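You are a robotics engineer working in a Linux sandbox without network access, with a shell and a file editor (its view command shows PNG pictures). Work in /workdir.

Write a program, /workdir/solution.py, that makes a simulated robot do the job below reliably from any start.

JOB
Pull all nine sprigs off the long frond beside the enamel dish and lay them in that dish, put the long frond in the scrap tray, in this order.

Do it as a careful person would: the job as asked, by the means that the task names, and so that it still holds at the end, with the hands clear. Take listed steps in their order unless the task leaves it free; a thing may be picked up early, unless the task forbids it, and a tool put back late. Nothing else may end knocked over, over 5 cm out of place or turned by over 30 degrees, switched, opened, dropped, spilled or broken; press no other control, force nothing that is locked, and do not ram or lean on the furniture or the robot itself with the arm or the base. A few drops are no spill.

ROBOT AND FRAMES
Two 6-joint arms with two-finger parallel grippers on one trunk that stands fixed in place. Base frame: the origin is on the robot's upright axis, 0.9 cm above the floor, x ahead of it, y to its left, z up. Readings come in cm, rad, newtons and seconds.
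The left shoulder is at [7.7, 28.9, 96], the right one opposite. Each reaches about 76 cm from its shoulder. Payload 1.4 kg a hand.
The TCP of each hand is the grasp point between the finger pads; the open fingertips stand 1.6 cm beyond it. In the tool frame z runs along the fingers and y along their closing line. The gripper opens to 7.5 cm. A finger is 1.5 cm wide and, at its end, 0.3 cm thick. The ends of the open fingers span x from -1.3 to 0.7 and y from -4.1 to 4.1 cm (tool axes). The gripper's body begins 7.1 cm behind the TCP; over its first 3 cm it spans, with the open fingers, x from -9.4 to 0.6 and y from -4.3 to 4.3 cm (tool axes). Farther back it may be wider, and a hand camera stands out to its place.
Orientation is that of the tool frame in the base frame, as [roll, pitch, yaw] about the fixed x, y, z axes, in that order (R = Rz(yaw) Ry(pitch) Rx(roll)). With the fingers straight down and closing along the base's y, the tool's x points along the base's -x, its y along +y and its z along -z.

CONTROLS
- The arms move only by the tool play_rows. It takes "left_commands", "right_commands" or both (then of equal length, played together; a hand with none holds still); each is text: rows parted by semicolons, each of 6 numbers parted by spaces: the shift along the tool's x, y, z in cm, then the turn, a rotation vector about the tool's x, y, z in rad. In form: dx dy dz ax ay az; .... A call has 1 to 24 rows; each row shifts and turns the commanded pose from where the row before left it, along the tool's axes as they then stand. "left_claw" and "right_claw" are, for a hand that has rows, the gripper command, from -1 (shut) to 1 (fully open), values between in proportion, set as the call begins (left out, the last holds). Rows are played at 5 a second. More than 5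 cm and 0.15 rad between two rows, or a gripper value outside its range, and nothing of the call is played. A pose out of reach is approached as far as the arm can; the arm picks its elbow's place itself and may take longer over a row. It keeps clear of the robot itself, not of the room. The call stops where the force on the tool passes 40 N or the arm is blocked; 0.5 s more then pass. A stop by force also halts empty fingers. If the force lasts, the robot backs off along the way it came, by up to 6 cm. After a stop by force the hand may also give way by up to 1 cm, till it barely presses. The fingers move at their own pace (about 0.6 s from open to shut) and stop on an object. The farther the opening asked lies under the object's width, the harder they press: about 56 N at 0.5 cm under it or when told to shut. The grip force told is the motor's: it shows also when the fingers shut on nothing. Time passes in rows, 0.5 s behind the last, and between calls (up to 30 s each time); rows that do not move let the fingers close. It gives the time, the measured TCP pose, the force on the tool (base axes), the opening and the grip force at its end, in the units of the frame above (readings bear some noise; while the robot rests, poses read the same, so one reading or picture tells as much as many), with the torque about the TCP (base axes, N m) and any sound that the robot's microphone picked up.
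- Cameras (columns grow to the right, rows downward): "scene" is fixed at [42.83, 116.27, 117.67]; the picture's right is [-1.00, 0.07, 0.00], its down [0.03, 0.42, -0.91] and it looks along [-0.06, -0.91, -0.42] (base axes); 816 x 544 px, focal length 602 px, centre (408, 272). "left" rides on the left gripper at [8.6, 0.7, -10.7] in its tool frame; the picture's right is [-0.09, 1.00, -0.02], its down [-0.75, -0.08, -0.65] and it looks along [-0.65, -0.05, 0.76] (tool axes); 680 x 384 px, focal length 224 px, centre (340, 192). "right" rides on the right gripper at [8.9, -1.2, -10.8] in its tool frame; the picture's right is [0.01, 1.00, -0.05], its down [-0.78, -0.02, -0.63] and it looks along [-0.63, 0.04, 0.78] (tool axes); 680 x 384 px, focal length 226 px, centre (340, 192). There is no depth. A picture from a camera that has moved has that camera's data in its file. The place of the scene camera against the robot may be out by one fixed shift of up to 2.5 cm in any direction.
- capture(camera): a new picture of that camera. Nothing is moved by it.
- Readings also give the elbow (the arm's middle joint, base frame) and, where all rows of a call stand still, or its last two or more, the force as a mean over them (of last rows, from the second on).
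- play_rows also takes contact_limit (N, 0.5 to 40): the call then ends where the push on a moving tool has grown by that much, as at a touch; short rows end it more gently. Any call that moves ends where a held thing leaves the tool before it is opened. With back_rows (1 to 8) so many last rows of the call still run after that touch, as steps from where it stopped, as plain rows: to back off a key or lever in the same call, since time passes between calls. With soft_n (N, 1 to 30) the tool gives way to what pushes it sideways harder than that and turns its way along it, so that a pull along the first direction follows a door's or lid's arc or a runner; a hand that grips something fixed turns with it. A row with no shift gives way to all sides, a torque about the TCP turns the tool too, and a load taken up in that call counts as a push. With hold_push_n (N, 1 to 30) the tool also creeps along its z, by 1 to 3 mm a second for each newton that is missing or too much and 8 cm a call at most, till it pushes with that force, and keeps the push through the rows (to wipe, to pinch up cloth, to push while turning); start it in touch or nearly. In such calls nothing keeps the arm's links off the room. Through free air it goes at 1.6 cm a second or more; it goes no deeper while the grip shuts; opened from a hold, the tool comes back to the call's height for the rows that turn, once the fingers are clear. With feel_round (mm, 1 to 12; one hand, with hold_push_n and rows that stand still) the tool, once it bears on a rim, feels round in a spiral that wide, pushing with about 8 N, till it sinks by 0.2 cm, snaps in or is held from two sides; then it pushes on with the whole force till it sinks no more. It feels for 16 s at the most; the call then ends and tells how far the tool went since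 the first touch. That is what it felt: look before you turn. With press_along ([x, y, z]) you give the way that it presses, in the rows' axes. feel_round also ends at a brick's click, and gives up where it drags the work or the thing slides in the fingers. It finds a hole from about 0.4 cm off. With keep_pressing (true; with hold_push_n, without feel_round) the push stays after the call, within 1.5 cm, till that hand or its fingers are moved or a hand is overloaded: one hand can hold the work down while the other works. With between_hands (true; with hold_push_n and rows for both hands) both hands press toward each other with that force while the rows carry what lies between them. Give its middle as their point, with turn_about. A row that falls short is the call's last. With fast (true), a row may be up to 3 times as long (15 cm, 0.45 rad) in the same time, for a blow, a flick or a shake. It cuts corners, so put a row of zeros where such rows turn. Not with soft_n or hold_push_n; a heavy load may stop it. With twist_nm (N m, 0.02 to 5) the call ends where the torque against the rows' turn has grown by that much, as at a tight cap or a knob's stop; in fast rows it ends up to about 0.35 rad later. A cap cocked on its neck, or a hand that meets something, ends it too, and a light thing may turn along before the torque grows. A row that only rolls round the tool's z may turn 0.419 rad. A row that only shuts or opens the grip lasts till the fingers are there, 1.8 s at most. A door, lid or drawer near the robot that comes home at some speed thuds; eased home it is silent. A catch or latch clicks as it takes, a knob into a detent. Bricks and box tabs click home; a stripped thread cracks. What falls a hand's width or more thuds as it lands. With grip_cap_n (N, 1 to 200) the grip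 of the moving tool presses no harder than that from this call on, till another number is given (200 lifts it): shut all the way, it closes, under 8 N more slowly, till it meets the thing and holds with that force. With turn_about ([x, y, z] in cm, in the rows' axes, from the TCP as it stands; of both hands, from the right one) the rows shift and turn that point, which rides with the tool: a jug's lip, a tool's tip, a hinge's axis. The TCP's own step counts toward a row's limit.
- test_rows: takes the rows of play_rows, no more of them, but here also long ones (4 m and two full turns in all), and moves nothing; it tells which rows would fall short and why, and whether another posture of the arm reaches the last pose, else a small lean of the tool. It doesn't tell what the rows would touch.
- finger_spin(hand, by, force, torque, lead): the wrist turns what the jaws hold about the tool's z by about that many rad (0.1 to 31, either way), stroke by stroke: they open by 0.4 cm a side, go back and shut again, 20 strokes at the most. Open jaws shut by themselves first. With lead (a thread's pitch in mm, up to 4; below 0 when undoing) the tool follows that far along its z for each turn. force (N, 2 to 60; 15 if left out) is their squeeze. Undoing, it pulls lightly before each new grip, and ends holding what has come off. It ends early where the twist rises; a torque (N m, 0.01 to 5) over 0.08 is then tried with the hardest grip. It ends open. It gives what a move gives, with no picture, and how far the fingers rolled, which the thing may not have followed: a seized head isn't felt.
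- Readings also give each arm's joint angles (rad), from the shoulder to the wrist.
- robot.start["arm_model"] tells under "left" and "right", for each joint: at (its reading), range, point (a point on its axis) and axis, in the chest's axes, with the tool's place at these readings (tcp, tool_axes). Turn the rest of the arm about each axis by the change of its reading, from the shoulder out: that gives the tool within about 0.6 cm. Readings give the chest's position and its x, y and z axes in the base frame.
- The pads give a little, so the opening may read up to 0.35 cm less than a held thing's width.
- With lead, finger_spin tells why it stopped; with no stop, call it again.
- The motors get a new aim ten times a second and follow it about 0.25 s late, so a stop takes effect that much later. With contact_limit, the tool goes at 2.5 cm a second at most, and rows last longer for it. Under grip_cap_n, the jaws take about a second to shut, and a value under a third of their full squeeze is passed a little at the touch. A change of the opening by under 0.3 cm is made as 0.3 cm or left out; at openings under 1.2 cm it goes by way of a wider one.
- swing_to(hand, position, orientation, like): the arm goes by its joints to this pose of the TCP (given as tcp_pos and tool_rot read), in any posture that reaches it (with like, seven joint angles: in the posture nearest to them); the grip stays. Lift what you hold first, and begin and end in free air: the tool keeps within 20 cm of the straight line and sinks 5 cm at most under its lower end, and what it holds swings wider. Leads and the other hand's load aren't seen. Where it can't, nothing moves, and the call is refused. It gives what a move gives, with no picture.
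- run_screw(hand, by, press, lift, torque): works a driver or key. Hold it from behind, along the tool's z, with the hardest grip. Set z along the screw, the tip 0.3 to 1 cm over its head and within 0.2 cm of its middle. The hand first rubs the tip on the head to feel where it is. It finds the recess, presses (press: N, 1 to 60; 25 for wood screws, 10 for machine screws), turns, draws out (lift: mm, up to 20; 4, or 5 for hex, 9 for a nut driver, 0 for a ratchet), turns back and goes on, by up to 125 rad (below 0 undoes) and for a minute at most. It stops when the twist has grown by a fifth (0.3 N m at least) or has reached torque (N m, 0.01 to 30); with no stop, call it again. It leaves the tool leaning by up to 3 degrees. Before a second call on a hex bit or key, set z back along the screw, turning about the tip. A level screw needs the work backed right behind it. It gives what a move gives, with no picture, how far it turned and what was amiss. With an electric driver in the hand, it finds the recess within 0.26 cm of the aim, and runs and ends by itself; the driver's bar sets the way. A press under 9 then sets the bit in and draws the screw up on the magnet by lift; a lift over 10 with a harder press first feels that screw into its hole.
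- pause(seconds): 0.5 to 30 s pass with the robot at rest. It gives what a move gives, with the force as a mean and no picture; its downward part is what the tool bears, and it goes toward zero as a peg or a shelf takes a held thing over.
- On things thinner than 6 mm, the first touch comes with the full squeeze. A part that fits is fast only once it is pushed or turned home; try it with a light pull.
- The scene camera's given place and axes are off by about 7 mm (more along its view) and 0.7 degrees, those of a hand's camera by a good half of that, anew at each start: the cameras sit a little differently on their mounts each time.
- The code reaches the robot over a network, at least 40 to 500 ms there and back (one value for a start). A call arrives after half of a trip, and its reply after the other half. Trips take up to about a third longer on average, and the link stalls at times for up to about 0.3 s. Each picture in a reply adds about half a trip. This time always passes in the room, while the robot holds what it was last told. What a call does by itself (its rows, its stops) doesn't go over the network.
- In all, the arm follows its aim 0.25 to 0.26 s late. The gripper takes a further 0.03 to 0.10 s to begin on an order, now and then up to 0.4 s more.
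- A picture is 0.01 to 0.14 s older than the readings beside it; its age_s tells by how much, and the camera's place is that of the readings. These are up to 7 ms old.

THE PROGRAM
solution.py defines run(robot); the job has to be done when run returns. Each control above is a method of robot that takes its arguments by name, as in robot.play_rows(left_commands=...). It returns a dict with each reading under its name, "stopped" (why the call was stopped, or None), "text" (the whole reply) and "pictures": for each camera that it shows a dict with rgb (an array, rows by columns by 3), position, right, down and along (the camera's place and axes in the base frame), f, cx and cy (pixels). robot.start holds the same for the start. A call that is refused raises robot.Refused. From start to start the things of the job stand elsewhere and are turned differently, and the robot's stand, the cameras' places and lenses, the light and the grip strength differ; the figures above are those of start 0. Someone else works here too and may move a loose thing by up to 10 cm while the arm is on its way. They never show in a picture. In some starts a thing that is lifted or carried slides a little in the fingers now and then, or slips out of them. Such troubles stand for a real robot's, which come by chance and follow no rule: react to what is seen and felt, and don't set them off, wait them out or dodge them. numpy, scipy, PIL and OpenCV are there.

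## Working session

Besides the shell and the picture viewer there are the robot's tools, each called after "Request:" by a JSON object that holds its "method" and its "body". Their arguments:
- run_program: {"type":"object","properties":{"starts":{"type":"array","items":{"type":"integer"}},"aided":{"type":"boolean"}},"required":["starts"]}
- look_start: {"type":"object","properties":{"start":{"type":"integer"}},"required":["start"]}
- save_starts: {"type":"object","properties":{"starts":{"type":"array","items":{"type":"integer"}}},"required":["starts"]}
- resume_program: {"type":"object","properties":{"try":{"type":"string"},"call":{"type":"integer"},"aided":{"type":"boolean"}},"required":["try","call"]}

Start 0 reads:
t: 0.0
left_tcp_pos: [32.01, 9.37, 95.89]
left_tool_rot: [-3.133, 0.002, 3.14]
left_contact_force: [-0.3, 0.4, -0.4]
left_torque: [-0.01, -0.02, -0.01]
left_gripper_width: 7.5
left_gripper_force: 0.0
left_joint angles: [0.592, 0.363, 0.0, 1.478, 1.293, 1.564, 0.592]
left_elbow: [15.4, 23.6, 120.69]
right_tcp_pos: [23.71, -49.25, 98.06]
right_tool_rot: [-3.133, -0.005, -3.141]
right_contact_force: [0.3, 0.1, -0.4]
right_torque: [-0.01, 0.01, -0.01]
right_gripper_width: 7.5
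right_gripper_force: 0.1
right_joint angles: [-0.71, 0.079, 0.0, 1.742, 1.318, 1.581, -0.71]
right_elbow: [9.1, -32.7, 122.3]
chest position: [-0.0, -0.02, 96.01]
chest axes: [[1.0, -0.0005, 0.0], [0.0005, 1.0, 0.0], [0.0, 0.0, 1.0]]
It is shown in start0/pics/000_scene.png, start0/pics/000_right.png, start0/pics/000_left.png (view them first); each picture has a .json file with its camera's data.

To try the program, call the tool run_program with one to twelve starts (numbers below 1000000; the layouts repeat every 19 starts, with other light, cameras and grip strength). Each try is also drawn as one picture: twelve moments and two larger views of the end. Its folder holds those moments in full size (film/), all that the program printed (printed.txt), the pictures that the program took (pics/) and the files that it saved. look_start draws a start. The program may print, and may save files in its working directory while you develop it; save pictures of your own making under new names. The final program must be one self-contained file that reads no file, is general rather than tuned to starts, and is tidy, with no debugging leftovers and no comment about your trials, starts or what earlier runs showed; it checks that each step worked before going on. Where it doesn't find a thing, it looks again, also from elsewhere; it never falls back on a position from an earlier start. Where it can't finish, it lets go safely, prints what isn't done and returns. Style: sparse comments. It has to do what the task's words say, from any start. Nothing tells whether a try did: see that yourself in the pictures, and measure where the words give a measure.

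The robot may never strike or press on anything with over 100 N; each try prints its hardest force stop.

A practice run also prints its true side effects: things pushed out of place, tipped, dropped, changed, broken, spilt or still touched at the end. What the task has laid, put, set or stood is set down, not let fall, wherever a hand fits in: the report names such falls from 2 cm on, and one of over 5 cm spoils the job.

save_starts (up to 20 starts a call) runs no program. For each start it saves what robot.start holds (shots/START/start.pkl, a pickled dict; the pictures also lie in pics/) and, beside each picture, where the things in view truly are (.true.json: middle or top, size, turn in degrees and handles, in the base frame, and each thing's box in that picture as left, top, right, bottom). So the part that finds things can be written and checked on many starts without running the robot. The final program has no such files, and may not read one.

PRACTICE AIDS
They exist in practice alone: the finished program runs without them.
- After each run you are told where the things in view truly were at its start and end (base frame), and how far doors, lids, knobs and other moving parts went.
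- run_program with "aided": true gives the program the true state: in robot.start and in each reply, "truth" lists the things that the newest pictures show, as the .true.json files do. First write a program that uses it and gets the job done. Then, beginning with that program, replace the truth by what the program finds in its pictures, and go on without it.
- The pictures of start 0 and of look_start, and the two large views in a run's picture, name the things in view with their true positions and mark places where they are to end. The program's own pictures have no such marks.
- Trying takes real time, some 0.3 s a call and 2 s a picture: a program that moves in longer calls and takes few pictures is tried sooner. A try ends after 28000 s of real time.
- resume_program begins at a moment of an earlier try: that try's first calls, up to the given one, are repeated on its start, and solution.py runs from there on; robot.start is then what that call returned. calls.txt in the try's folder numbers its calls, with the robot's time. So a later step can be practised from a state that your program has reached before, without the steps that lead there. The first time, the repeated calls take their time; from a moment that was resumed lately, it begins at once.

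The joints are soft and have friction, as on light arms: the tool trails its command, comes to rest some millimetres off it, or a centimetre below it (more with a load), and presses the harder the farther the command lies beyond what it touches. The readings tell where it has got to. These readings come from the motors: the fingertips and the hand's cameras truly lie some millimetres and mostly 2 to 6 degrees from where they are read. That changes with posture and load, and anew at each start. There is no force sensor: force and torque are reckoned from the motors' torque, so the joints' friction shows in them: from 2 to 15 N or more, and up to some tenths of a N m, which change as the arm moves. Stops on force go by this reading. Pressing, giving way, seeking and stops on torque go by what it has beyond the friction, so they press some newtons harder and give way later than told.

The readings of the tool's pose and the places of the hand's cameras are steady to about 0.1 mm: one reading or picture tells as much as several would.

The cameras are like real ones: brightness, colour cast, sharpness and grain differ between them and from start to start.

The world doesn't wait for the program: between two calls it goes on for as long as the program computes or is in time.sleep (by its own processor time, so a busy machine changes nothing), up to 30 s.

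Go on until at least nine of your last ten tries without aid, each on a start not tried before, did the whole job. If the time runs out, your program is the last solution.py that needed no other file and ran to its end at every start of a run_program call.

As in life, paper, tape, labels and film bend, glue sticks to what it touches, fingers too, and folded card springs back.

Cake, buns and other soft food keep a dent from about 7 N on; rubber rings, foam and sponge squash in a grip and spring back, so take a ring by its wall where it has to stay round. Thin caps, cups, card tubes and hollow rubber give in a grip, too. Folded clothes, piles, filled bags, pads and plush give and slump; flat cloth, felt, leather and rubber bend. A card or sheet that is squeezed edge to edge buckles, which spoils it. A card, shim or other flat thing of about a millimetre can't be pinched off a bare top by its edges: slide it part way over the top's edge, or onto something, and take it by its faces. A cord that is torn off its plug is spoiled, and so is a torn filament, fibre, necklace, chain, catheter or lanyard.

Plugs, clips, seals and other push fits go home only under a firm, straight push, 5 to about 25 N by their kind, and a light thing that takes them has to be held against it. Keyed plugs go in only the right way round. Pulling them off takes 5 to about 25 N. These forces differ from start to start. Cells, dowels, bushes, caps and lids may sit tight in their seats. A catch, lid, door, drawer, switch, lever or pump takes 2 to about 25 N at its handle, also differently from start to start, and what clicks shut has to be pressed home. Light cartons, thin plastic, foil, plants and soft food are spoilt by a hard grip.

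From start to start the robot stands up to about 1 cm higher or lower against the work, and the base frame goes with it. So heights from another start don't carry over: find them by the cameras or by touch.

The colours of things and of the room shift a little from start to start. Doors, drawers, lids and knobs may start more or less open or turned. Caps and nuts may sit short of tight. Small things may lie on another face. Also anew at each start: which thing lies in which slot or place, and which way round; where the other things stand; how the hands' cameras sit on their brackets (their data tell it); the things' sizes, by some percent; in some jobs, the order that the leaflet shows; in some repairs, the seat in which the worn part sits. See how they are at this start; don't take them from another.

```bash
cd /workdir; ls -laR . | head -50; cat start0/pics/*.json; nproc; free -g; python3 -c "import cv2, scipy, numpy; print(cv2.__version__, scipy.__version__, numpy.__version__)"; pip list 2>/dev/null
```

```text
.:
total 16
drwxr-xr-x  4 agent agent 4096 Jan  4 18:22 .
drwxr-xr-x 22 root  root  4096 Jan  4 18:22 ..
drwxr-xr-x  2 agent agent 4096 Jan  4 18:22 pics
drwxr-xr-x  3 agent agent 4096 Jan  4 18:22 start0

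./pics:
total 8
drwxr-xr-x 2 agent agent 4096 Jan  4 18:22 .
drwxr-xr-x 4 agent agent 4096 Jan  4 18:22 ..

./start0:
total 12
drwxr-xr-x 3 agent agent 4096 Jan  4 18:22 .
drwxr-xr-x 4 agent agent 4096 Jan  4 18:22 ..
drwxr-xr-x 2 agent agent 4096 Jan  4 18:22 pics

./start0/pics:
total 1368
drwxr-xr-x 2 agent agent   4096 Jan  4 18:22 .
drwxr-xr-x 3 agent agent   4096 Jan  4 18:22 ..
-rw-r--r-- 1 agent agent    197 Jan  1  1970 000_left.json
-rw-r--r-- 1 agent agent 409396 Jan  1  1970 000_left.png
-rw-r--r-- 1 agent agent    196 Jan  1  1970 000_right.json
-rw-r--r-- 1 agent agent 323378 Jan  1  1970 000_right.png
-rw-r--r-- 1 agent agent    194 Jan  1  1970 000_scene.json
-rw-r--r-- 1 agent agent 645454 Jan  1  1970 000_scene.png
{"position": [23.35, 10.13, 106.59], "right": [0.0967, 0.9952, 0.0112], "down": [0.7523, -0.0805, 0.6539], "along": [0.6518, -0.0548, -0.7565], "f": 223.5, "cx": 340.0, "cy": 192.0, "age_s": 0.036}{"position": [14.95, -50.32, 108.92], "right": [-0.0093, 0.9992, 0.0387], "down": [0.782, -0.0168, 0.623], "along": [0.6231, 0.0362, -0.7813], "f": 226.5, "cx": 340.0, "cy": 192.0, "age_s": 0.039}{"position": [42.83, 116.27, 117.67], "right": [-0.9977, 0.068, 0.0], "down": [0.0284, 0.417, -0.9084], "along": [-0.0618, -0.9063, -0.418], "f": 601.7, "cx": 408.0, "cy": 272.0, "age_s": 0.102}2
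               total        used        free      shared  buff/cache   available
Mem:               3           0           3           0           0           3
Swap:              0           0           0
4.12.0 1.16.1 2.3.5
```

View /workdir/start0/pics/000_scene.png

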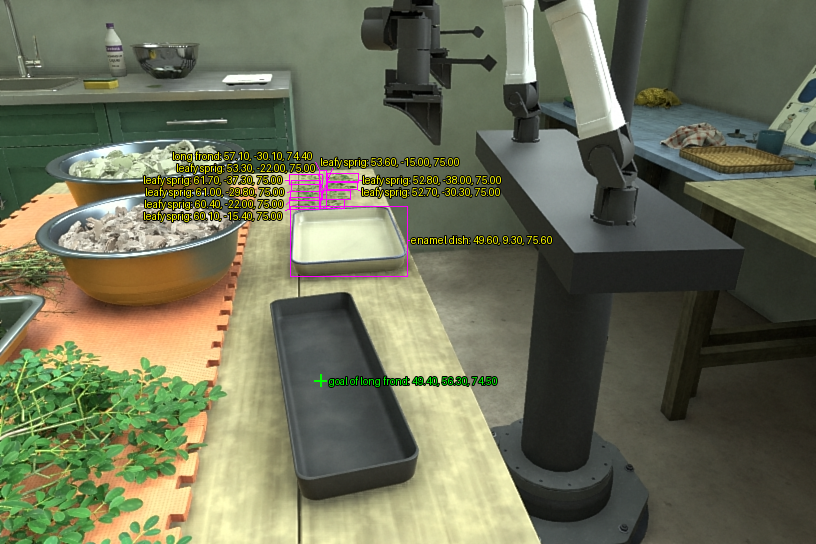

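View /workdir/start0/pics/000_right.png

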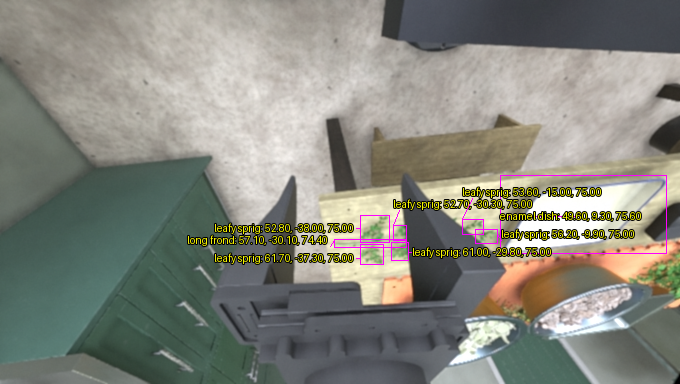

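View /workdir/start0/pics/000_left.png

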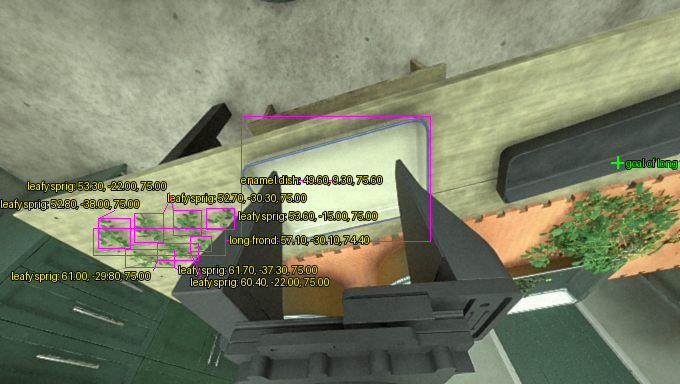

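Request:
{"method": "save_starts", "body": {"starts": [0,1,2,3,4,5,6,7,8,9,10,11,12,13,14,15,16,17,18]}}

```text
shots/0: start.pkl, pics/000_scene.true.json, pics/000_right.true.json, pics/000_left.true.json
shots/1: start.pkl, pics/000_scene.true.json, pics/000_right.true.json, pics/000_left.true.json
shots/2: start.pkl, pics/000_scene.true.json, pics/000_right.true.json, pics/000_left.true.json
shots/3: start.pkl, pics/000_scene.true.json, pics/000_right.true.json, pics/000_left.true.json
shots/4: start.pkl, pics/000_scene.true.json, pics/000_right.true.json, pics/000_left.true.json
shots/5: start.pkl, pics/000_scene.true.json, pics/000_right.true.json, pics/000_left.true.json
shots/6: start.pkl, pics/000_scene.true.json, pics/000_right.true.json, pics/000_left.true.json
shots/7: start.pkl, pics/000_scene.true.json, pics/000_right.true.json, pics/000_left.true.json
shots/8: start.pkl, pics/000_scene.true.json, pics/000_right.true.json, pics/000_left.true.json
shots/9: start.pkl, pics/000_scene.true.json, pics/000_right.true.json, pics/000_left.true.json
shots/10: start.pkl, pics/000_scene.true.json, pics/000_right.true.json, pics/000_left.true.json
shots/11: start.pkl, pics/000_scene.true.json, pics/000_right.true.json, pics/000_left.true.json
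shots/12: start.pkl, pics/000_scene.true.json, pics/000_right.true.json, pics/000_left.true.json
shots/13: start.pkl, pics/000_scene.true.json, pics/000_right.true.json, pics/000_left.true.json
shots/14: start.pkl, pics/000_scene.true.json, pics/000_right.true.json, pics/000_left.true.json
shots/15: start.pkl, pics/000_scene.true.json, pics/000_right.true.json, pics/000_left.true.json
shots/16: start.pkl, pics/000_scene.true.json, pics/000_right.true.json, pics/000_left.true.json
shots/17: start.pkl, pics/000_scene.true.json, pics/000_right.true.json, pics/000_left.true.json
shots/18: start.pkl, pics/000_scene.true.json, pics/000_right.true.json, pics/000_left.true.json
```

```bash
cd /workdir; ls shots/0 shots/0/pics; cat shots/0/pics/000_scene.true.json; echo; cat shots/0/pics/000_left.true.json; python3 -c "
import pickle
d=pickle.load(open('shots/0/start.pkl','rb'))
for k,v in d.items():
    if k!='pictures': print(k,':',v)
print(d['pictures']['left'].keys())
"
```

```text
shots/0:
pics
start.pkl

shots/0/pics:
000_left.json
000_left.png
000_left.true.json
000_right.json
000_right.png
000_right.true.json
000_scene.json
000_scene.png
000_scene.true.json
{"time_s": 0.0, "things": [{"name": "enamel dish", "centre": [49.6, 9.3, 75.6], "size": [29.0, 20.0, 3.0], "yaw": 96.0, "tilt": 0, "foot_top_z": [74.1, 77.1], "box": [290, 206, 407, 276]}, {"name": "leafy sprig", "centre": [61.7, -37.3, 75.0], "size": [6.1, 8.1, 1.8], "yaw": 92.0, "tilt": 0, "foot_top_z": [74.1, 75.9], "box": [289, 174, 322, 184]}, {"name": "leafy sprig", "centre": [52.8, -38.0, 75.0], "size": [5.5, 8.4, 1.8], "yaw": 92.0, "tilt": 0, "foot_top_z": [74.1, 75.9], "box": [327, 173, 358, 182]}, {"name": "leafy sprig", "centre": [61.0, -29.8, 75.0], "size": [5.6, 7.2, 1.8], "yaw": 92.0, "tilt": 0, "foot_top_z":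 [74.1, 75.9], "box": [291, 180, 320, 191]}, {"name": "leafy sprig", "centre": [52.7, -30.3, 75.0], "size": [5.1, 8.1, 1.8], "yaw": 92.0, "tilt": 0, "foot_top_z": [74.1, 75.9], "box": [327, 181, 357, 189]}, {"name": "leafy sprig", "centre": [60.4, -22.0, 75.0], "size": [5.4, 6.6, 1.8], "yaw": 92.0, "tilt": 0, "foot_top_z": [74.1, 75.9], "box": [290, 191, 321, 200]}, {"name": "leafy sprig", "centre": [53.3, -22.0, 75.0], "size": [5.7, 6.4, 1.8], "yaw": 92.0, "tilt": 0, "foot_top_z": [74.1, 75.9], "box": [322, 190, 350, 199]}, {"name": "leafy sprig", "centre": [60.1, -15.4, 75.0], "size": [4.4, 6.5, 1.8], "yaw": 92.0, "tilt": 0, "foot_top_z": [74.1, 75.9], "box": [289, 197, 319, 209]}, {"name": "leafy sprig", "centre": [53.6, -15.0, 75.0], "size": [5.6, 5.4, 1.8], "yaw": 92.0, "tilt": 0, "foot_top_z": [74.1, 75.9], "box": [320, 199, 344, 208]}, {"name": "leafy sprig", "centre": [56.2, -9.9, 75.0], "size": [6.6, 4.5, 1.8], "yaw": 92.0, "tilt": 0, "foot_top_z": [74.1, 75.9]}, {"name": "long frond", "centre": [57.1, -30.1, 74.4], "size": [33.0, 0.6, 0.6], "yaw": 92.0, "tilt": 0, "foot_top_z": [74.1, 74.7], "box": [319, 170, 326, 208]}, {"name": "scrap tray", "top": [49.4, 56.3, 74.5], "size": [36.6, 10.6], "yaw": 103.0}]}
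{"time_s": 0.0, "things": [{"name": "enamel dish", "centre": [49.6, 9.3, 75.6], "size": [29.0, 20.0, 3.0], "yaw": 96.0, "tilt": 0, "foot_top_z": [74.1, 77.1], "box": [241, 116, 430, 241]}, {"name": "leafy sprig", "centre": [61.7, -37.3, 75.0], "size": [6.1, 8.1, 1.8], "yaw": 92.0, "tilt": 0, "foot_top_z": [74.1, 75.9], "box": [125, 249, 174, 267]}, {"name": "leafy sprig", "centre": [52.8, -38.0, 75.0], "size": [5.5, 8.4, 1.8], "yaw": 92.0, "tilt": 0, "foot_top_z": [74.1, 75.9], "box": [98, 218, 130, 248]}, {"name": "leafy sprig", "centre": [61.0, -29.8, 75.0], "size": [5.6, 7.2, 1.8], "yaw": 92.0, "tilt": 0, "foot_top_z": [74.1, 75.9], "box": [157, 243, 198, 260]}, {"name": "leafy sprig", "centre": [52.7, -30.3, 75.0], "size": [5.1, 8.1, 1.8], "yaw": 92.0, "tilt": 0, "foot_top_z": [74.1, 75.9], "box": [134, 213, 163, 242]}, {"name": "leafy sprig", "centre": [60.4, -22.0, 75.0], "size": [5.4, 6.6, 1.8], "yaw": 92.0, "tilt": 0, "foot_top_z": [74.1, 75.9], "box": [190, 236, 211, 251]}, {"name": "leafy sprig", "centre": [53.3, -22.0, 75.0], "size": [5.7, 6.4, 1.8], "yaw": 92.0, "tilt": 0, "foot_top_z": [74.1, 75.9], "box": [173, 210, 201, 235]}, {"name": "leafy sprig", "centre": [60.1, -15.4, 75.0], "size": [4.4, 6.5, 1.8], "yaw": 92.0, "tilt": 0, "foot_top_z": [74.1, 75.9]}, {"name": "leafy sprig", "centre": [53.6, -15.0, 75.0], "size": [5.6, 5.4, 1.8], "yaw": 92.0, "tilt": 0, "foot_top_z": [74.1, 75.9], "box": [206, 208, 234, 229]}, {"name": "leafy sprig", "centre": [56.2, -9.9, 75.0], "size": [6.6, 4.5, 1.8], "yaw": 92.0, "tilt": 0, "foot_top_z": [74.1, 75.9]}, {"name": "long frond", "centre": [57.1, -30.1, 74.4], "size": [33.0, 0.6, 0.6], "yaw": 92.0, "tilt": 0, "foot_top_z": [74.1, 74.7], "box": [93, 228, 225, 255]}, {"name": "scrap tray", "top": [49.4, 56.3, 74.5], "size":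 [36.6, 10.6], "yaw": 103.0}]}stopped : None
text : t: 0.0
left_tcp_pos: [32.01, 9.37, 95.89]
left_tool_rot: [-3.133, 0.002, 3.14]
left_contact_force: [-0.3, 0.4, -0.4]
left_torque: [-0.01, -0.02, -0.01]
left_gripper_width: 7.5
left_gripper_force: 0.0
left_joint angles: [0.592, 0.363, 0.0, 1.478, 1.293, 1.564, 0.592]
left_elbow: [15.4, 23.6, 120.69]
right_tcp_pos: [23.71, -49.25, 98.06]
right_tool_rot: [-3.133, -0.005, -3.141]
right_contact_force: [0.3, 0.1, -0.4]
right_torque: [-0.01, 0.01, -0.01]
right_gripper_width: 7.5
right_gripper_force: 0.1
right_joint angles: [-0.71, 0.079, 0.0, 1.742, 1.318, 1.581, -0.71]
right_elbow: [9.1, -32.7, 122.3]
chest position: [-0.0, -0.02, 96.01]
chest axes: [[1.0, -0.0005, 0.0], [0.0005, 1.0, 0.0], [0.0, 0.0, 1.0]]
t : 0.0
left_tcp_pos : [32.01, 9.37, 95.89]
left_tool_rot : [-3.133, 0.002, 3.14]
left_contact_force : [-0.3, 0.4, -0.4]
left_torque : [-0.01, -0.02, -0.01]
left_gripper_width : 7.5
left_gripper_force : 0.0
left_joint angles : [0.592, 0.363, 0.0, 1.478, 1.293, 1.564, 0.592]
left_elbow : [15.4, 23.6, 120.69]
right_tcp_pos : [23.71, -49.25, 98.06]
right_tool_rot : [-3.133, -0.005, -3.141]
right_contact_force : [0.3, 0.1, -0.4]
right_torque : [-0.01, 0.01, -0.01]
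right_gripper_width : 7.5
right_gripper_force : 0.1
right_joint angles : [-0.71, 0.079, 0.0, 1.742, 1.318, 1.581, -0.71]
right_elbow : [9.1, -32.7, 122.3]
chest position : [-0.0, -0.02, 96.01]
chest axes : [[1.0, -0.0005, 0.0], [0.0005, 1.0, 0.0], [0.0, 0.0, 1.0]]
arm_model : {'left': {'at': [0.59236, 0.36285, 0.0, 1.47829, 1.29346, 1.56416, 0.59149], 'range': [[-2.58309, 3.01942], [-1.53589, 2.05949], [0.0, 0.0], [0.03491, 3.05433], [-1.53589, 1.53589], [0.03491, 3.10669], [-2.05949, 2.05949]], 'point': [[6.0, 30.0, -4.09], [7.66, 28.88, 0.0], [7.66, 28.88, 0.0], [15.43, 23.65, 24.68], [36.35, 9.57, 23.92], [39.67, 7.34, 16.54], [36.4, 9.52, 12.99]], 'axis': [[0.0, 0.0, -1.0], [0.5583, 0.8297, 0.0], [0.0, 0.0, 0.0], [0.5583, 0.8297, 0.0], [0.5583, 0.8297, 0.0], [0.8296, -0.5583, 0.0068], [-0.002, 0.0093, 1.0]], 'slides': [False, False, False, False, False, False, False], 'tcp': [32.03, 9.4, -0.12], 'tool_axes': [[-1.0, 0.0008, -0.002], [0.0009, 1.0, -0.0093], [0.002, -0.0093, -1.0]]}, 'right': {'at': [-0.70983, 0.07837, 0.0, 1.74271, 1.31825, 1.58127, -0.70965], 'range': [[-2.58309, 3.01942], [-1.53589, 2.05949], [0.0, 0.0], [0.03491, 3.05433], [-1.53589, 1.53589], [0.03491, 3.10669], [-2.05949, 2.05949]], 'point': [[6.0, -30.0, -4.09], [7.52, -31.3, 0.0], [7.52, -31.3, 0.0], [9.09, -32.65, 26.32], [28.22, -49.08, 26.07], [31.22, -51.67, 18.68], [28.21, -49.13, 15.14]], 'axis': [[0.0, 0.0, 1.0], [0.6517, 0.7585, 0.0], [0.0, 0.0, 0.0], [0.6517, 0.7585, 0.0], [0.6517, 0.7585, 0.0], [-0.7585, 0.6517, -0.0023], [-0.005, -0.0094, -0.9999]], 'slides': [False, False, False, False, False, False, False], 'tcp': [23.74, -49.25, 2.06], 'tool_axes': [[-1.0, 0.0002, 0.005], [0.0001, 1.0, -0.0094], [-0.005, -0.0094, -0.9999]]}}
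dict_keys(['position', 'right', 'down', 'along', 'f', 'cx', 'cy', 'age_s', 'rgb'])
```

```bash
cd /workdir; mkdir -p v; python3 -c "
import cv2,numpy as np
ims=[cv2.imread(f'shots/{i}/pics/000_scene.png') for i in range(19)]
for i,im in enumerate(ims): cv2.putText(im,str(i),(10,40),0,1.3,(0,0,255),3)
ims=[cv2.resize(i,(544,363),interpolation=cv2.INTER_AREA) for i in ims]+[np.zeros((363,544,3),np.uint8)]*2
cv2.imwrite('v/a.png',np.vstack([np.hstack(ims[r*3:r*3+3]) for r in range(3)]))
cv2.imwrite('v/b.png',np.vstack([np.hstack(ims[r*3:r*3+3]) for r in range(3,7)]))
"
```

```text
(no output)
```

View /workdir/v/a.png

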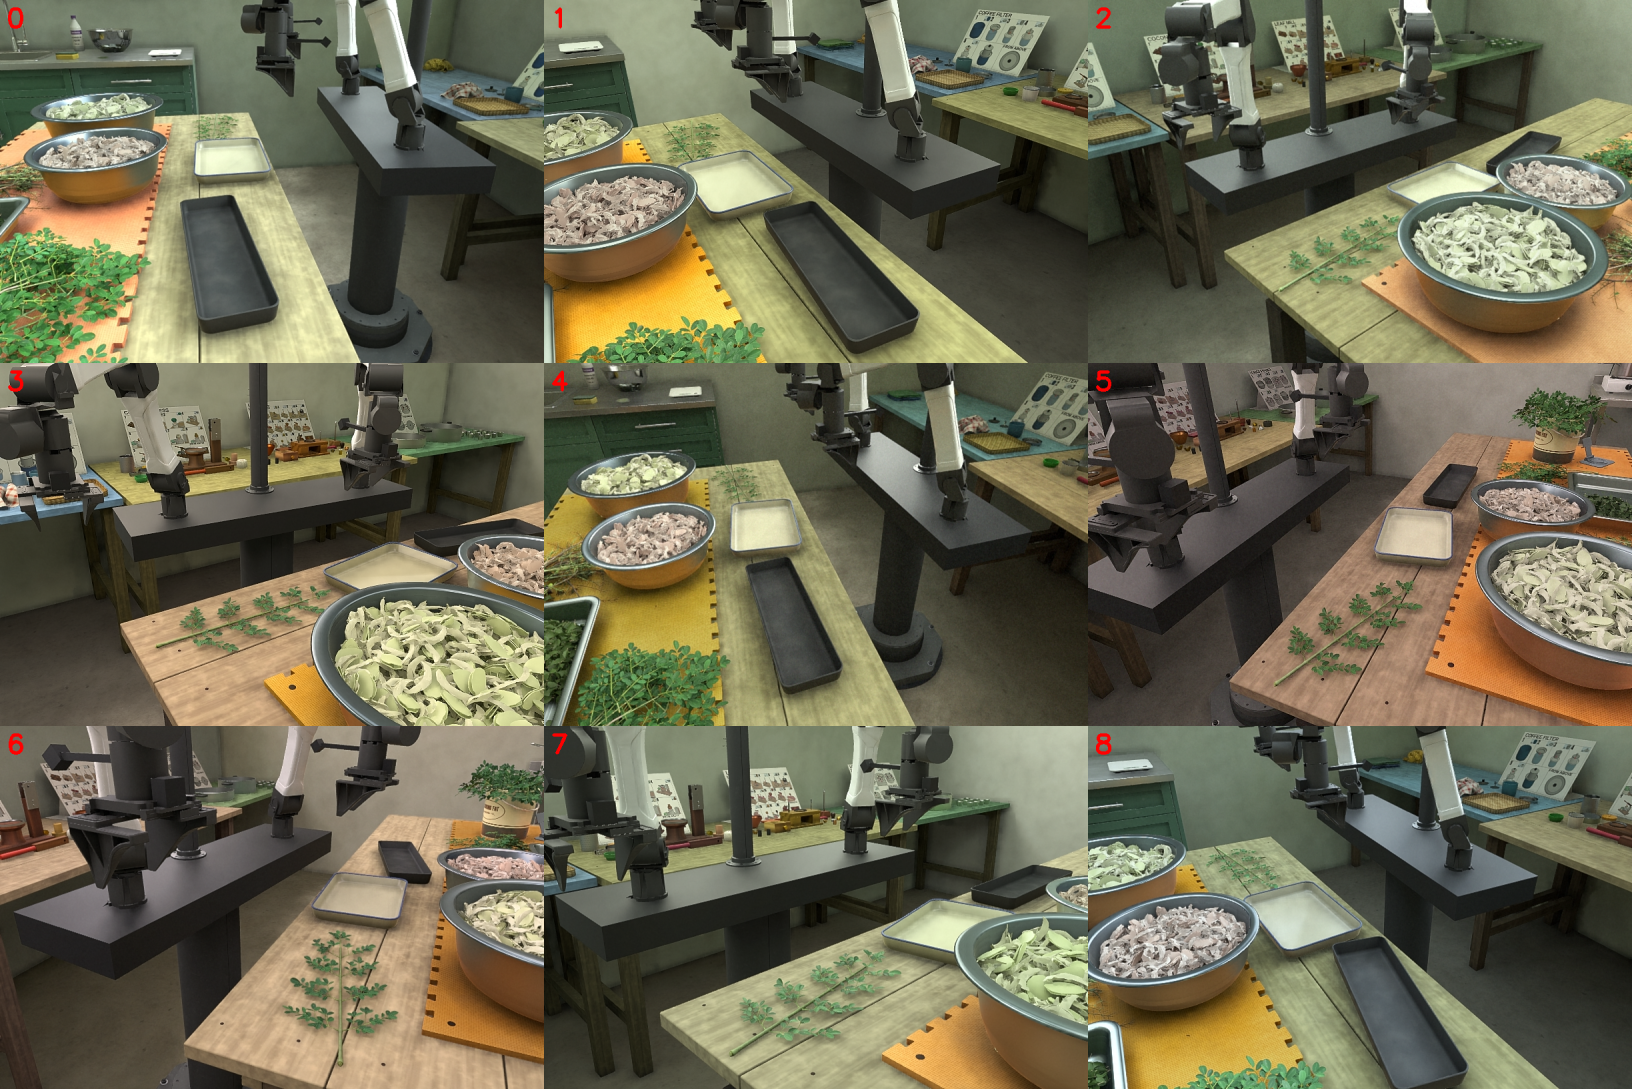

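```bash
cd /workdir; python3 -c "
import json,pickle
for i in range(19):
    T={}
    for c in ['scene','left','right']:
        for t in json.load(open(f'shots/{i}/pics/000_{c}.true.json'))['things']:
            T.setdefault(t['name'],t)
    d=pickle.load(open(f'shots/{i}/start.pkl','rb'))
    f=T['long frond'];e=T['enamel dish'];s=T['scrap tray']
    print(i,'F',f['centre'],f['size'],f['yaw'],'D',e['centre'],e['size'],e['yaw'],'T',s['top'],s['size'],s['yaw'], list(T.keys())[4:])
    print('     ',d['left_tcp_pos'],d['right_tcp_pos'],d['pictures']['scene']['position'],d['pictures']['scene']['f'],d['pictures']['left']['f'],d['pictures']['right']['f'],d['chest position'])
"
python3 -c "
import cv2
im=cv2.imread('shots/6/pics/000_scene.png')
cv2.imwrite('v/a.png',cv2.resize(im[290:530,400:610],None,fx=5,fy=5,interpolation=cv2.INTER_CUBIC))
"
```

```text
0 F [57.1, -30.1, 74.4] [33.0, 0.6, 0.6] 92.0 D [49.6, 9.3, 75.6] [29.0, 20.0, 3.0] 96.0 T [49.4, 56.3, 74.5] [36.6, 10.6] 103.0 []
      [32.01, 9.37, 95.89] [23.71, -49.25, 98.06] [ 42.83 116.27 117.67] 601.7 223.5 226.5 [-0.0, -0.02, 96.01]
1 F [40.5, -33.0, 76.3] [33.0, 0.6, 0.6] 76.0 D [40.4, 6.1, 77.5] [29.0, 20.0, 3.0] 92.0 T [36.3, 45.1, 76.4] [36.6, 10.6] 86.0 []
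      [26.85, 5.23, 97.71] [21.04, -51.06, 100.68] [ 65.75  96.6  125.03] 641.4 221.7 211.1 [-0.01, -0.01, 96.0]
2 F [44.0, -30.5, 76.2] [33.0, 0.6, 0.6] 98.0 D [38.2, 12.9, 77.4] [29.0, 20.0, 3.0] 91.0 T [38.7, 52.2, 76.3] [36.6, 10.6] 102.0 []
      [26.54, 6.15, 97.62] [22.45, -49.52, 103.38] [121.47 -86.99 139.99] 747.3 215.3 222.4 [-0.01, -0.0, 96.0]
3 F [43.8, -29.3, 74.5] [33.0, 0.6, 0.6] 92.0 D [43.6, 11.1, 75.7] [29.0, 20.0, 3.0] 102.0 T [38.0, 49.5, 74.6] [36.6, 10.6] 81.0 ['steel bowl']
      [32.47, 7.65, 95.99] [28.37, -57.02, 95.99] [113.7  -57.63 123.72] 664.1 229.7 236.3 [-0.01, 0.01, 95.99]
4 F [56.8, -37.8, 74.8] [33.0, 0.6, 0.6] 97.0 D [53.0, 3.0, 76.0] [29.0, 20.0, 3.0] 82.0 T [55.5, 42.4, 74.9] [36.6, 10.6] 92.0 []
      [26.69, 5.59, 96.3] [20.76, -51.88, 96.19] [ 66.78  97.   133.26] 543.8 234.1 242.7 [-0.0, 0.01, 95.99]
5 F [46.4, -27.0, 76.1] [33.0, 0.6, 0.6] 69.0 D [49.0, 16.4, 77.3] [29.0, 20.0, 3.0] 101.0 T [51.0, 59.1, 76.2] [36.6, 10.6] 87.0 []
      [25.68, 9.06, 102.25] [25.32, -47.8, 102.93] [ 72.7  -79.82 130.38] 572.1 205.8 219.1 [0.03, 0.0, 96.0]
6 F [45.5, -22.2, 74.4] [33.0, 0.6, 0.6] 111.0 D [35.3, 18.7, 75.6] [29.0, 20.0, 3.0] 100.0 T [35.4, 56.9, 74.5] [36.6, 10.6] 112.0 ['steel bowl']
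      [31.49, 11.83, 99.32] [25.96, -46.84, 100.25] [ 67.13 -80.54 115.48] 644.3 210.1 203.2 [-0.01, 0.02, 96.01]
7 F [45.6, -23.6, 75.9] [33.0, 0.6, 0.6] 99.0 D [45.2, 17.3, 77.1] [29.0, 20.0, 3.0] 102.0 T [40.7, 60.4, 76.0] [36.6, 10.6] 90.0 []
      [29.87, 15.24, 97.32] [25.81, -47.07, 97.17] [ 97.07 -69.53 115.2 ] 737.9 220.7 215.5 [-0.02, -0.0, 96.02]
8 F [51.8, -21.7, 75.2] [33.0, 0.6, 0.6] 103.0 D [45.7, 20.7, 76.4] [29.0, 20.0, 3.0] 96.0 T [41.8, 57.6, 75.3] [36.6, 10.6] 81.0 []
      [31.52, 10.84, 96.69] [26.28, -46.28, 99.83] [ 71.58 108.84 129.33] 631.6 206.8 221.0 [-0.01, -0.0, 96.0]
9 F [47.1, -22.9, 74.5] [33.0, 0.6, 0.6] 96.0 D [41.5, 17.0, 75.7] [29.0, 20.0, 3.0] 85.0 T [42.2, 53.1, 74.6] [36.6, 10.6] 108.0 []
      [31.21, 12.29, 95.86] [25.63, -47.49, 95.79] [ 60.23 143.14 135.08] 747.3 208.5 242.6 [0.01, 0.01, 96.0]
10 F [38.1, -27.7, 75.8] [33.0, 0.6, 0.6] 86.0 D [41.2, 12.8, 77.0] [29.0, 20.0, 3.0] 95.0 T [36.0, 49.0, 75.9] [36.6, 10.6] 95.0 []
      [26.79, 5.09, 97.23] [32.38, -22.63, 100.0] [ 85.02 -71.45 109.4 ] 714.8 209.4 205.5 [0.01, -0.0, 95.99]
11 F [55.0, -13.4, 75.3] [33.0, 0.6, 0.6] 110.0 D [51.4, 29.6, 76.5] [29.0, 20.0, 3.0] 93.0 T [53.1, 65.9, 75.4] [36.6, 10.6] 92.0 []
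      [33.13, 21.71, 99.43] [28.34, -42.83, 96.41] [-19.57 107.21 108.99] 719.9 202.9 216.4 [-0.01, 0.0, 96.01]
12 F [53.2, -30.8, 75.4] [33.0, 0.6, 0.6] 109.0 D [50.2, 8.8, 76.6] [29.0, 20.0, 3.0] 90.0 T [54.3, 44.5, 75.5] [36.6, 10.6] 98.0 []
      [32.1, 9.07, 96.89] [22.59, -50.48, 101.23] [ 69.02 128.81 148.3 ] 747.3 198.8 201.1 [-0.01, -0.03, 95.99]
13 F [43.0, -24.6, 75.2] [33.0, 0.6, 0.6] 62.0 D [41.7, 14.6, 76.4] [29.0, 20.0, 3.0] 98.0 T [40.2, 57.1, 75.3] [36.6, 10.6] 82.0 ['steel bowl']
      [30.98, 12.46, 96.63] [29.64, -15.37, 102.23] [ 75.42 103.75 132.7 ] 655.1 218.3 245.9 [0.01, 0.01, 96.01]
14 F [48.1, -22.8, 75.1] [33.0, 0.6, 0.6] 75.0 D [46.1, 15.4, 76.3] [29.0, 20.0, 3.0] 100.0 T [46.2, 57.0, 75.2] [36.6, 10.6] 81.0 []
      [25.74, 9.14, 102.48] [25.6, -46.6, 96.27] [ 64.37 -77.92 134.87] 556.9 228.6 238.6 [0.0, -0.01, 96.01]
15 F [45.3, -27.9, 75.8] [33.0, 0.6, 0.6] 115.0 D [39.5, 14.2, 77.0] [29.0, 20.0, 3.0] 100.0 T [31.0, 50.4, 75.9] [36.6, 10.6] 94.0 []
      [26.87, 5.74, 97.22] [33.6, -20.65, 97.18] [104.97 -54.7  121.86] 681.1 222.3 227.7 [0.0, -0.03, 96.0]
16 F [45.4, -19.2, 74.3] [33.0, 0.6, 0.6] 91.0 D [42.7, 22.9, 75.5] [29.0, 20.0, 3.0] 84.0 T [36.5, 60.5, 74.4] [36.6, 10.6] 109.0 ['steel bowl']
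      [35.42, 17.38, 95.7] [27.45, -44.77, 95.58] [-14.77 140.44 140.54] 747.3 199.5 239.4 [0.01, 0.0, 96.0]
17 F [43.2, -32.9, 75.8] [33.0, 0.6, 0.6] 108.0 D [39.5, 12.3, 77.0] [29.0, 20.0, 3.0] 93.0 T [40.2, 48.2, 75.9] [36.6, 10.6] 101.0 []
      [26.6, 6.05, 97.24] [31.16, -24.14, 101.87] [ 70.55 -85.61 114.37] 627.3 198.4 224.6 [0.0, -0.01, 96.01]
18 F [49.4, -31.7, 74.8] [33.0, 0.6, 0.6] 119.0 D [51.9, 10.5, 76.0] [29.0, 20.0, 3.0] 87.0 T [50.0, 46.2, 74.9] [36.6, 10.6] 88.0 []
      [27.31, 2.54, 96.3] [22.04, -50.49, 99.71] [124.31 -49.58 124.48] 663.2 211.9 234.6 [0.01, -0.0, 95.99]
```

View /workdir/v/a.png

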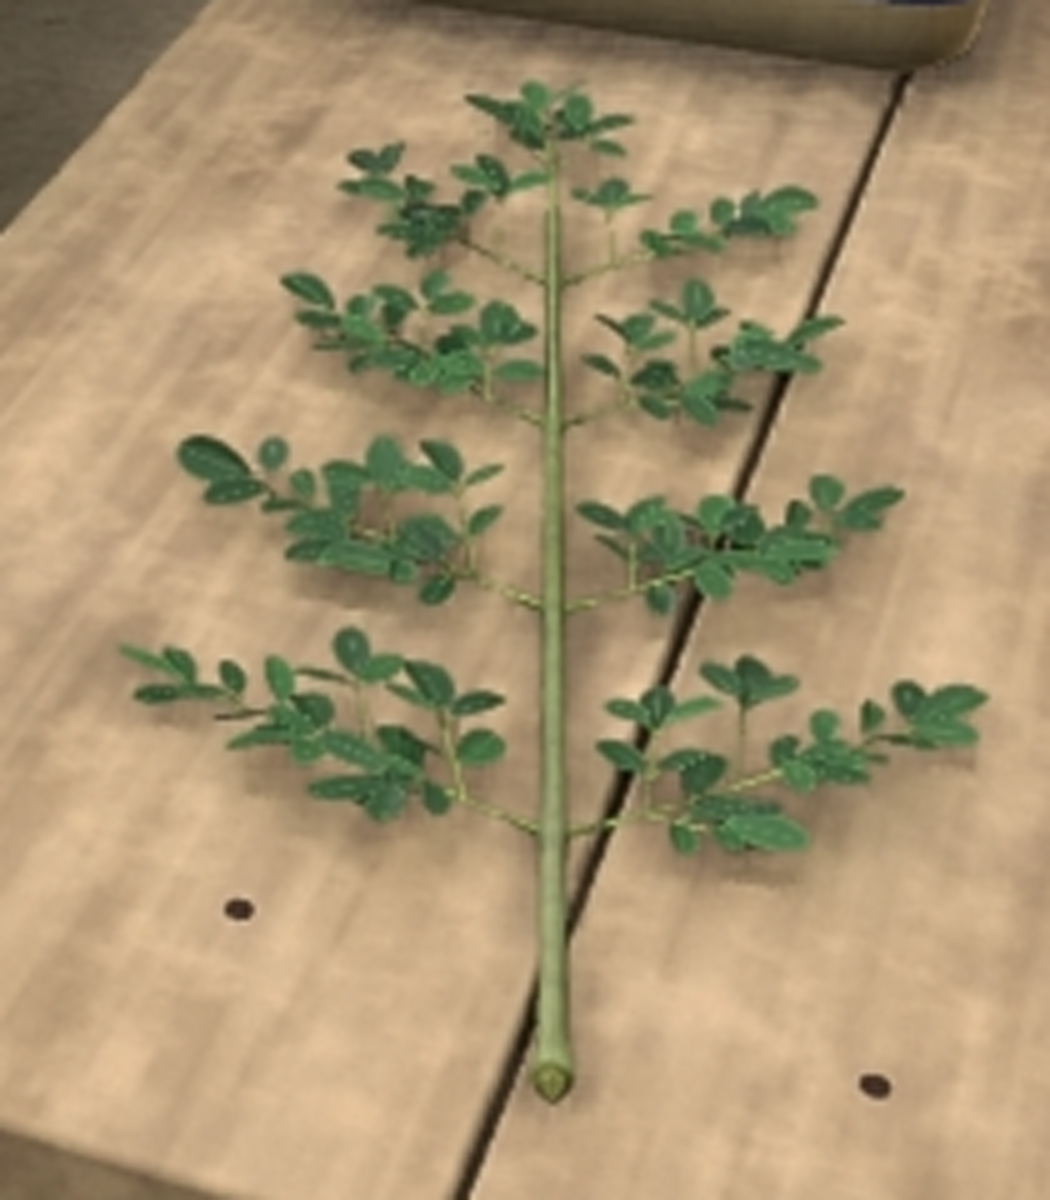

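Request:
{"method": "look_start", "body": {"start": 6}}

```text
t: 0.0
left_tcp_pos: [31.49, 11.83, 99.32]
left_tool_rot: [-3.139, 0.011, -3.14]
left_contact_force: [0.2, -0.7, -0.7]
left_torque: [-0.04, 0.04, 0.02]
left_gripper_width: 7.5
left_gripper_force: 0.1
left_joint angles: [0.548, 0.291, 0.0, 1.435, 1.403, 1.574, 0.548]
left_elbow: [14.2, 25.01, 121.31]
right_tcp_pos: [25.96, -46.84, 100.25]
right_tool_rot: [-3.133, 0.003, 3.141]
right_contact_force: [0.3, -0.1, 0.2]
right_torque: [0.05, -0.01, 0.02]
right_gripper_width: 7.5
right_gripper_force: 0.2
right_joint angles: [-0.602, 0.086, 0.0, 1.646, 1.401, 1.576, -0.6]
right_elbow: [9.5, -32.42, 122.31]
chest position: [-0.01, 0.02, 96.01]
chest axes: [[1.0, 0.0002, 0.0], [-0.0002, 1.0, 0.0], [0.0, 0.0, 1.0]]
pictures: runs/002_start6/pics/000_scene.png, runs/002_start6/pics/000_right.png, runs/002_start6/pics/000_left.png
```

```bash
cd /workdir; mkdir -p dev; cat > dev/base.py <<'EOF'
import numpy as np
import cv2
import pickle
from scipy.spatial.transform import Rotation as Rot

DOWN = np.diag([-1.0, 1.0, -1.0])
UP = np.array([0.0, 0.0, 1.0])


def unit(v):
    v = np.asarray(v, float)
    return v / (np.linalg.norm(v) + 1e-12)


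def rot(v):
    return cv2.Rodrigues(np.asarray(v, float).reshape(3))[0]


def rotvec(R):
    return Rot.from_matrix(R).as_rotvec()


def tool_axes(yaw, lean=0.0, toward=0.0):
    return rot(lean * np.array([np.sin(toward), -np.cos(toward), 0])) @ rot(yaw * UP) @ DOWN


class Chain:
    def __init__(self, start, side):
        m = start["arm_model"][side]
        axes = np.array(start["chest axes"], float).T
        origin = np.array(start["chest position"], float)
        self.at = np.array(m["at"], float)
        self.lo, self.hi = np.array(m["range"], float).T
        self.points = np.array(m["point"], float) @ axes.T + origin
        self.axes = np.array(m["axis"], float) @ axes.T
        self.tcp = axes @ np.array(m["tcp"], float) + origin
        self.tool = axes @ np.array(m["tool_axes"], float).T
        self.free = [i for i in range(len(self.at)) if self.hi[i] > self.lo[i]]

    def forward(self, q):
        R, t, points, axes = np.eye(3), np.zeros(3), [], []
        for i in self.free:
            points.append(R @ self.points[i] + t)
            axes.append(R @ unit(self.axes[i]))
            turn = rot(axes[-1] * (q[i] - self.at[i]))
            R, t = turn @ R, turn @ (t - points[-1]) + points[-1]
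        return R @ self.tcp + t, R @ self.tool, np.array(points), np.array(axes)

    def solve(self, p, R, q=None, margin=0.05):
        q = (self.at if q is None else np.array(q, float)).copy()
        for _ in range(60):
            tcp, tool, points, axes = self.forward(q)
            err = np.r_[p - tcp, 20 * cv2.Rodrigues(R @ tool.T)[0].ravel()]
            if np.linalg.norm(err) < 0.03:
                return q
            J = np.vstack([np.cross(axes, tcp - points).T, 20 * axes.T])
            step = np.linalg.solve(J.T @ J + 0.5 * np.eye(len(self.free)), J.T @ err)
            q[self.free] += step * min(1.0, 0.4 / np.abs(step).max())
            q[self.free] = np.clip(q, self.lo + margin, self.hi - margin)[self.free]
        return None
EOF
cat > dev/reach.py <<'EOF'
exec(open('dev/base.py').read())
d=pickle.load(open('shots/0/start.pkl','rb'))
c=Chain(d,'left')
print(np.linalg.norm(np.diff(c.points,axis=0),axis=1))
for z in (76,82,90,100,110):
  for lean in (-20,0,15,30,45,60):
    ok=[r for r in range(15,80) if c.solve(np.array([6+r,30,z]),tool_axes(0,np.radians(lean),0)) is not None]
    if ok:
        q=c.solve(np.array([6+ok[-1]-2,30,z]),tool_axes(0,np.radians(lean),0))
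        print(z,lean,ok[0],ok[-1],None if q is None else q.round(2))
EOF
python3 dev/reach.py; grep -h -o '"name": "steel bowl[^}]*' shots/*/pics/*.true.json
```

```text
[ 4.55391052  0.         26.39750409 25.22836814  8.39402788  5.29601774]
76 -20 15 40 [-0.    1.2   0.    0.96  1.33  1.57 -0.  ]
76 0 15 49 [-0.    1.21  0.    0.81  1.12  1.57 -0.  ]
76 15 15 55 [-0.    1.18  0.    0.86  0.84  1.57 -0.  ]
76 30 20 61 [-0.    1.19  0.    0.9   0.53  1.57 -0.  ]
76 45 26 67 [-0.    1.26  0.    0.87  0.23  1.57 -0.  ]
76 60 33 72 [-0.    1.38  0.    0.81 -0.09  1.57 -0.  ]
82 -20 15 37 [-0.    0.95  0.    1.19  1.35  1.57 -0.  ]
82 0 15 48 [-0.    1.08  0.    0.83  1.23  1.57 -0.  ]
82 15 15 54 [-0.    1.05  0.    0.87  0.96  1.57 -0.  ]
82 30 15 61 [-0.    1.11  0.    0.8   0.7   1.57 -0.  ]
82 45 24 67 [-0.    1.16  0.    0.82  0.37  1.57 -0.  ]
82 60 31 72 [-0.    1.25  0.    0.83  0.02  1.57 -0.  ]
90 -20 15 31 [-0.    0.6   0.    1.47  1.41  1.57 -0.  ]
90 0 15 44 [-0.    0.81  0.    1.01  1.32  1.57 -0.  ]
90 15 15 52 [-0.    0.91  0.    0.81  1.15  1.57 -0.  ]
90 30 15 59 [-0.    0.96  0.    0.78  0.88  1.57 -0.  ]
90 45 15 65 [-0.    0.98  0.    0.86  0.52  1.57 -0.  ]
90 60 19 71 [-0.    1.08  0.    0.84  0.18  1.57 -0.  ]
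100 0 15 33 [-0.    0.32  0.    1.37  1.45  1.57 -0.  ]
100 15 15 46 [-0.    0.64  0.    0.88  1.36  1.57 -0.  ]
100 30 15 54 [-0.    0.73  0.    0.78  1.1   1.57 -0.  ]
100 45 15 61 [-0.    0.77  0.    0.83  0.75  1.57 -0.  ]
100 60 15 68 [-0.    0.88  0.    0.82  0.4   1.57 -0.  ]
110 30 15 45 [-0.    0.44  0.    0.83  1.35  1.57 -0.  ]
110 45 15 54 [-0.    0.54  0.    0.79  1.02  1.57 -0.  ]
110 60 15 62 [-0.    0.63  0.    0.84  0.63  1.57 -0.  ]
"name": "steel bowl", "centre": [69.6, 28.5, 81.4], "size": [31.6, 31.1, 11.1], "yaw": 81.0, "tilt": 0, "foot_top_z": [75.9, 87.0], "box": [361, 236, 506, 313]
"name": "steel bowl", "centre": [69.6, 28.5, 81.4], "size": [31.6, 31.1, 11.1], "yaw": 81.0, "tilt": 0, "foot_top_z": [75.9, 87.0], "box": [459, 251, 576, 346]
"name": "steel bowl", "centre": [69.6, 28.5, 81.4], "size": [31.6, 31.1, 11.1], "yaw": 81.0, "tilt": 0, "foot_top_z": [75.9, 87.0], "box": [0, 247, 253, 432]
"name": "steel bowl", "centre": [71.4, 34.5, 80.6], "size": [31.6, 31.1, 11.1], "yaw": 96.0, "tilt": 0, "foot_top_z": [75.0, 86.1], "box": [351, 219, 410, 294]
"name": "steel bowl", "centre": [71.4, 34.5, 80.6], "size": [31.6, 31.1, 11.1], "yaw": 96.0, "tilt": 0, "foot_top_z": [75.0, 86.1], "box": [610, 258, 680, 361]
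"name": "steel bowl", "centre": [71.4, 34.5, 80.6], "size": [31.6, 31.1, 11.1], "yaw": 96.0, "tilt": 0, "foot_top_z": [75.0, 86.1], "box": [112, 190, 285, 293]
"name": "steel bowl", "centre": [69.8, 25.4, 80.7], "size": [31.6, 31.1, 11.1], "yaw": 99.0, "tilt": 0, "foot_top_z": [75.2, 86.3], "box": [363, 266, 532, 374]
"name": "steel bowl", "centre": [69.8, 25.4, 80.7], "size": [31.6, 31.1, 11.1], "yaw": 99.0, "tilt": 0, "foot_top_z": [75.2, 86.3], "box": [593, 320, 680, 384]
"name": "steel bowl", "centre": [69.8, 25.4, 80.7], "size": [31.6, 31.1, 11.1], "yaw": 99.0, "tilt": 0, "foot_top_z": [75.2, 86.3], "box": [686, 256, 816, 372]
"name": "steel bowl", "centre": [66.0, 30.5, 80.7], "size": [31.6, 31.1, 11.1], "yaw": 97.0, "tilt": 0, "foot_top_z": [75.1, 86.2], "box": [360, 218, 526, 304]
"name": "steel bowl", "centre": [66.0, 30.5, 80.7], "size": [31.6, 31.1, 11.1], "yaw": 97.0, "tilt": 0, "foot_top_z": [75.1, 86.2], "box": [556, 207, 680, 293]
"name": "steel bowl", "centre": [66.0, 30.5, 80.7], "size": [31.6, 31.1, 11.1], "yaw": 97.0, "tilt": 0, "foot_top_z": [75.1, 86.2], "box": [656, 182, 816, 246]
```

```bash
cd /workdir; cat > dev/exp_lib.py <<'EOF'

LOG = []
def pose(r, s):
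    return np.array(r[s + "_tcp_pos"], float), Rot.from_euler("xyz", r[s + "_tool_rot"]).as_matrix()

class X:
    def __init__(self, robot):
        self.robot = robot
        self.r = robot.start
        self.cmd = {s: pose(self.r, s) for s in ("left", "right")}
    def rows(self, s, p, R, step=3.0):
        p0, R0 = self.cmd[s]
        w = rotvec(R0.T @ R)
        n = int(max(1, np.ceil(np.linalg.norm(p - p0) / step), np.ceil(np.linalg.norm(w) / 0.13)))
        out = []
        for i in range(n):
            Ri = R0 @ rot(w * i / n)
            out.append(np.r_[Ri.T @ (p - p0) / n, w / n])
        return out
    def go(self, s, p=None, R=None, step=3.0, claw=None, hold=0, tag='', **kw):
        p = self.cmd[s][0] if p is None else np.array(p, float)
        R = self.cmd[s][1] if R is None else R
        rows = self.rows(s, p, R, step) + [np.zeros(6)] * hold
        if claw is not None: kw[s + "_claw"] = claw
        for i in range(0, len(rows), 24):
            kw[s + "_commands"] = "; ".join(" ".join(f"{v:.4f}" for v in r) for r in rows[i:i+24])
            self.r = r = self.robot.play_rows(**kw)
        self.cmd[s] = (p, R)
        mp, mR = pose(r, s)
        print(tag, s, 't', r['t'], 'cmd', p.round(2), 'err', (mp - p).round(2), 'rot', np.degrees(rotvec(mR @ R.T)).round(1), 'F', r[s + '_contact_force'], 'w', r[s + '_gripper_width'], r[s + '_gripper_force'], r['stopped'], list(r['pictures']), r.get('sound',''))
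        if r['stopped']:
            self.cmd[s] = (mp, mR)
        return r
    def snap(self, cam, tag=''):
        r = self.robot.capture(camera=cam)
        r['tag'] = tag
        LOG.append(r)
        self.r = r
        return r
def save():
    pickle.dump(LOG, open('log.pkl', 'wb'))
def things(r, name):
    t = r['truth']
    t = t['things'] if isinstance(t, dict) else t
    return [x for x in t if x['name'] == name]
EOF
cat > dev/e1.py <<'EOF'
def run(robot):
    x = X(robot)
    LOG.append(robot.start)
    try:
        f = things(robot.start, 'long frond')[0]
        c = np.array(f['centre']); a = np.radians(f['yaw']); u = np.array([np.cos(a), np.sin(a), 0])
        z0 = f['foot_top_z'][0]
        r = x.go('right', [c[0], c[1], z0 + 20], tool_axes(0, 0.15, 0), claw=-1)
        print(r['text']); print(r.keys())
        x.go('right'); x.go('right'); x.go('right')
        print(x.snap('right')['text'])
        x.go('right', [c[0]+3, c[1]-10, z0 + 12], tool_axes(0, 0.05, 0), claw=1)
        x.snap('right')
        x.go('right', [c[0]+3, c[1], z0 + 12], tool_axes(0, 0.05, 0))
        x.snap('right')
        x.go('right', [c[0]+3, c[1]+10, z0 + 12], tool_axes(0, 0.05, 0))
        x.snap('right')
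        g = c - 13.5 * u
        R = tool_axes(a)
        x.go('right', [g[0], g[1], z0 + 10], R, claw=0)
        x.snap('right')
        x.go('right', [g[0], g[1], z0 + 5], R)
        x.snap('right')
        for dz in np.arange(4, 0.4, -0.4):
            x.go('right', [g[0], g[1], z0 + dz], R, hold=2)
        x.snap('right'); x.snap('scene')
        x.go('right', [g[0], g[1], z0 + 5], R)
        r = x.go('right', [g[0], g[1], z0 + 0], R, step=0.3, contact_limit=4)
        print(r['text'])
        x.go('right', hold=2)
        x.go('right', hold=8, claw=-1, grip_cap_n=15)
        x.snap('right')
        x.go('right', x.cmd['right'][0] + [0, 0, 5], step=1)
        x.snap('right'); x.snap('scene')
        print(x.r['truth'])
    finally:
        save()
EOF
cat dev/base.py dev/exp_lib.py dev/e1.py > solution.py
```

```text
(no output)
```

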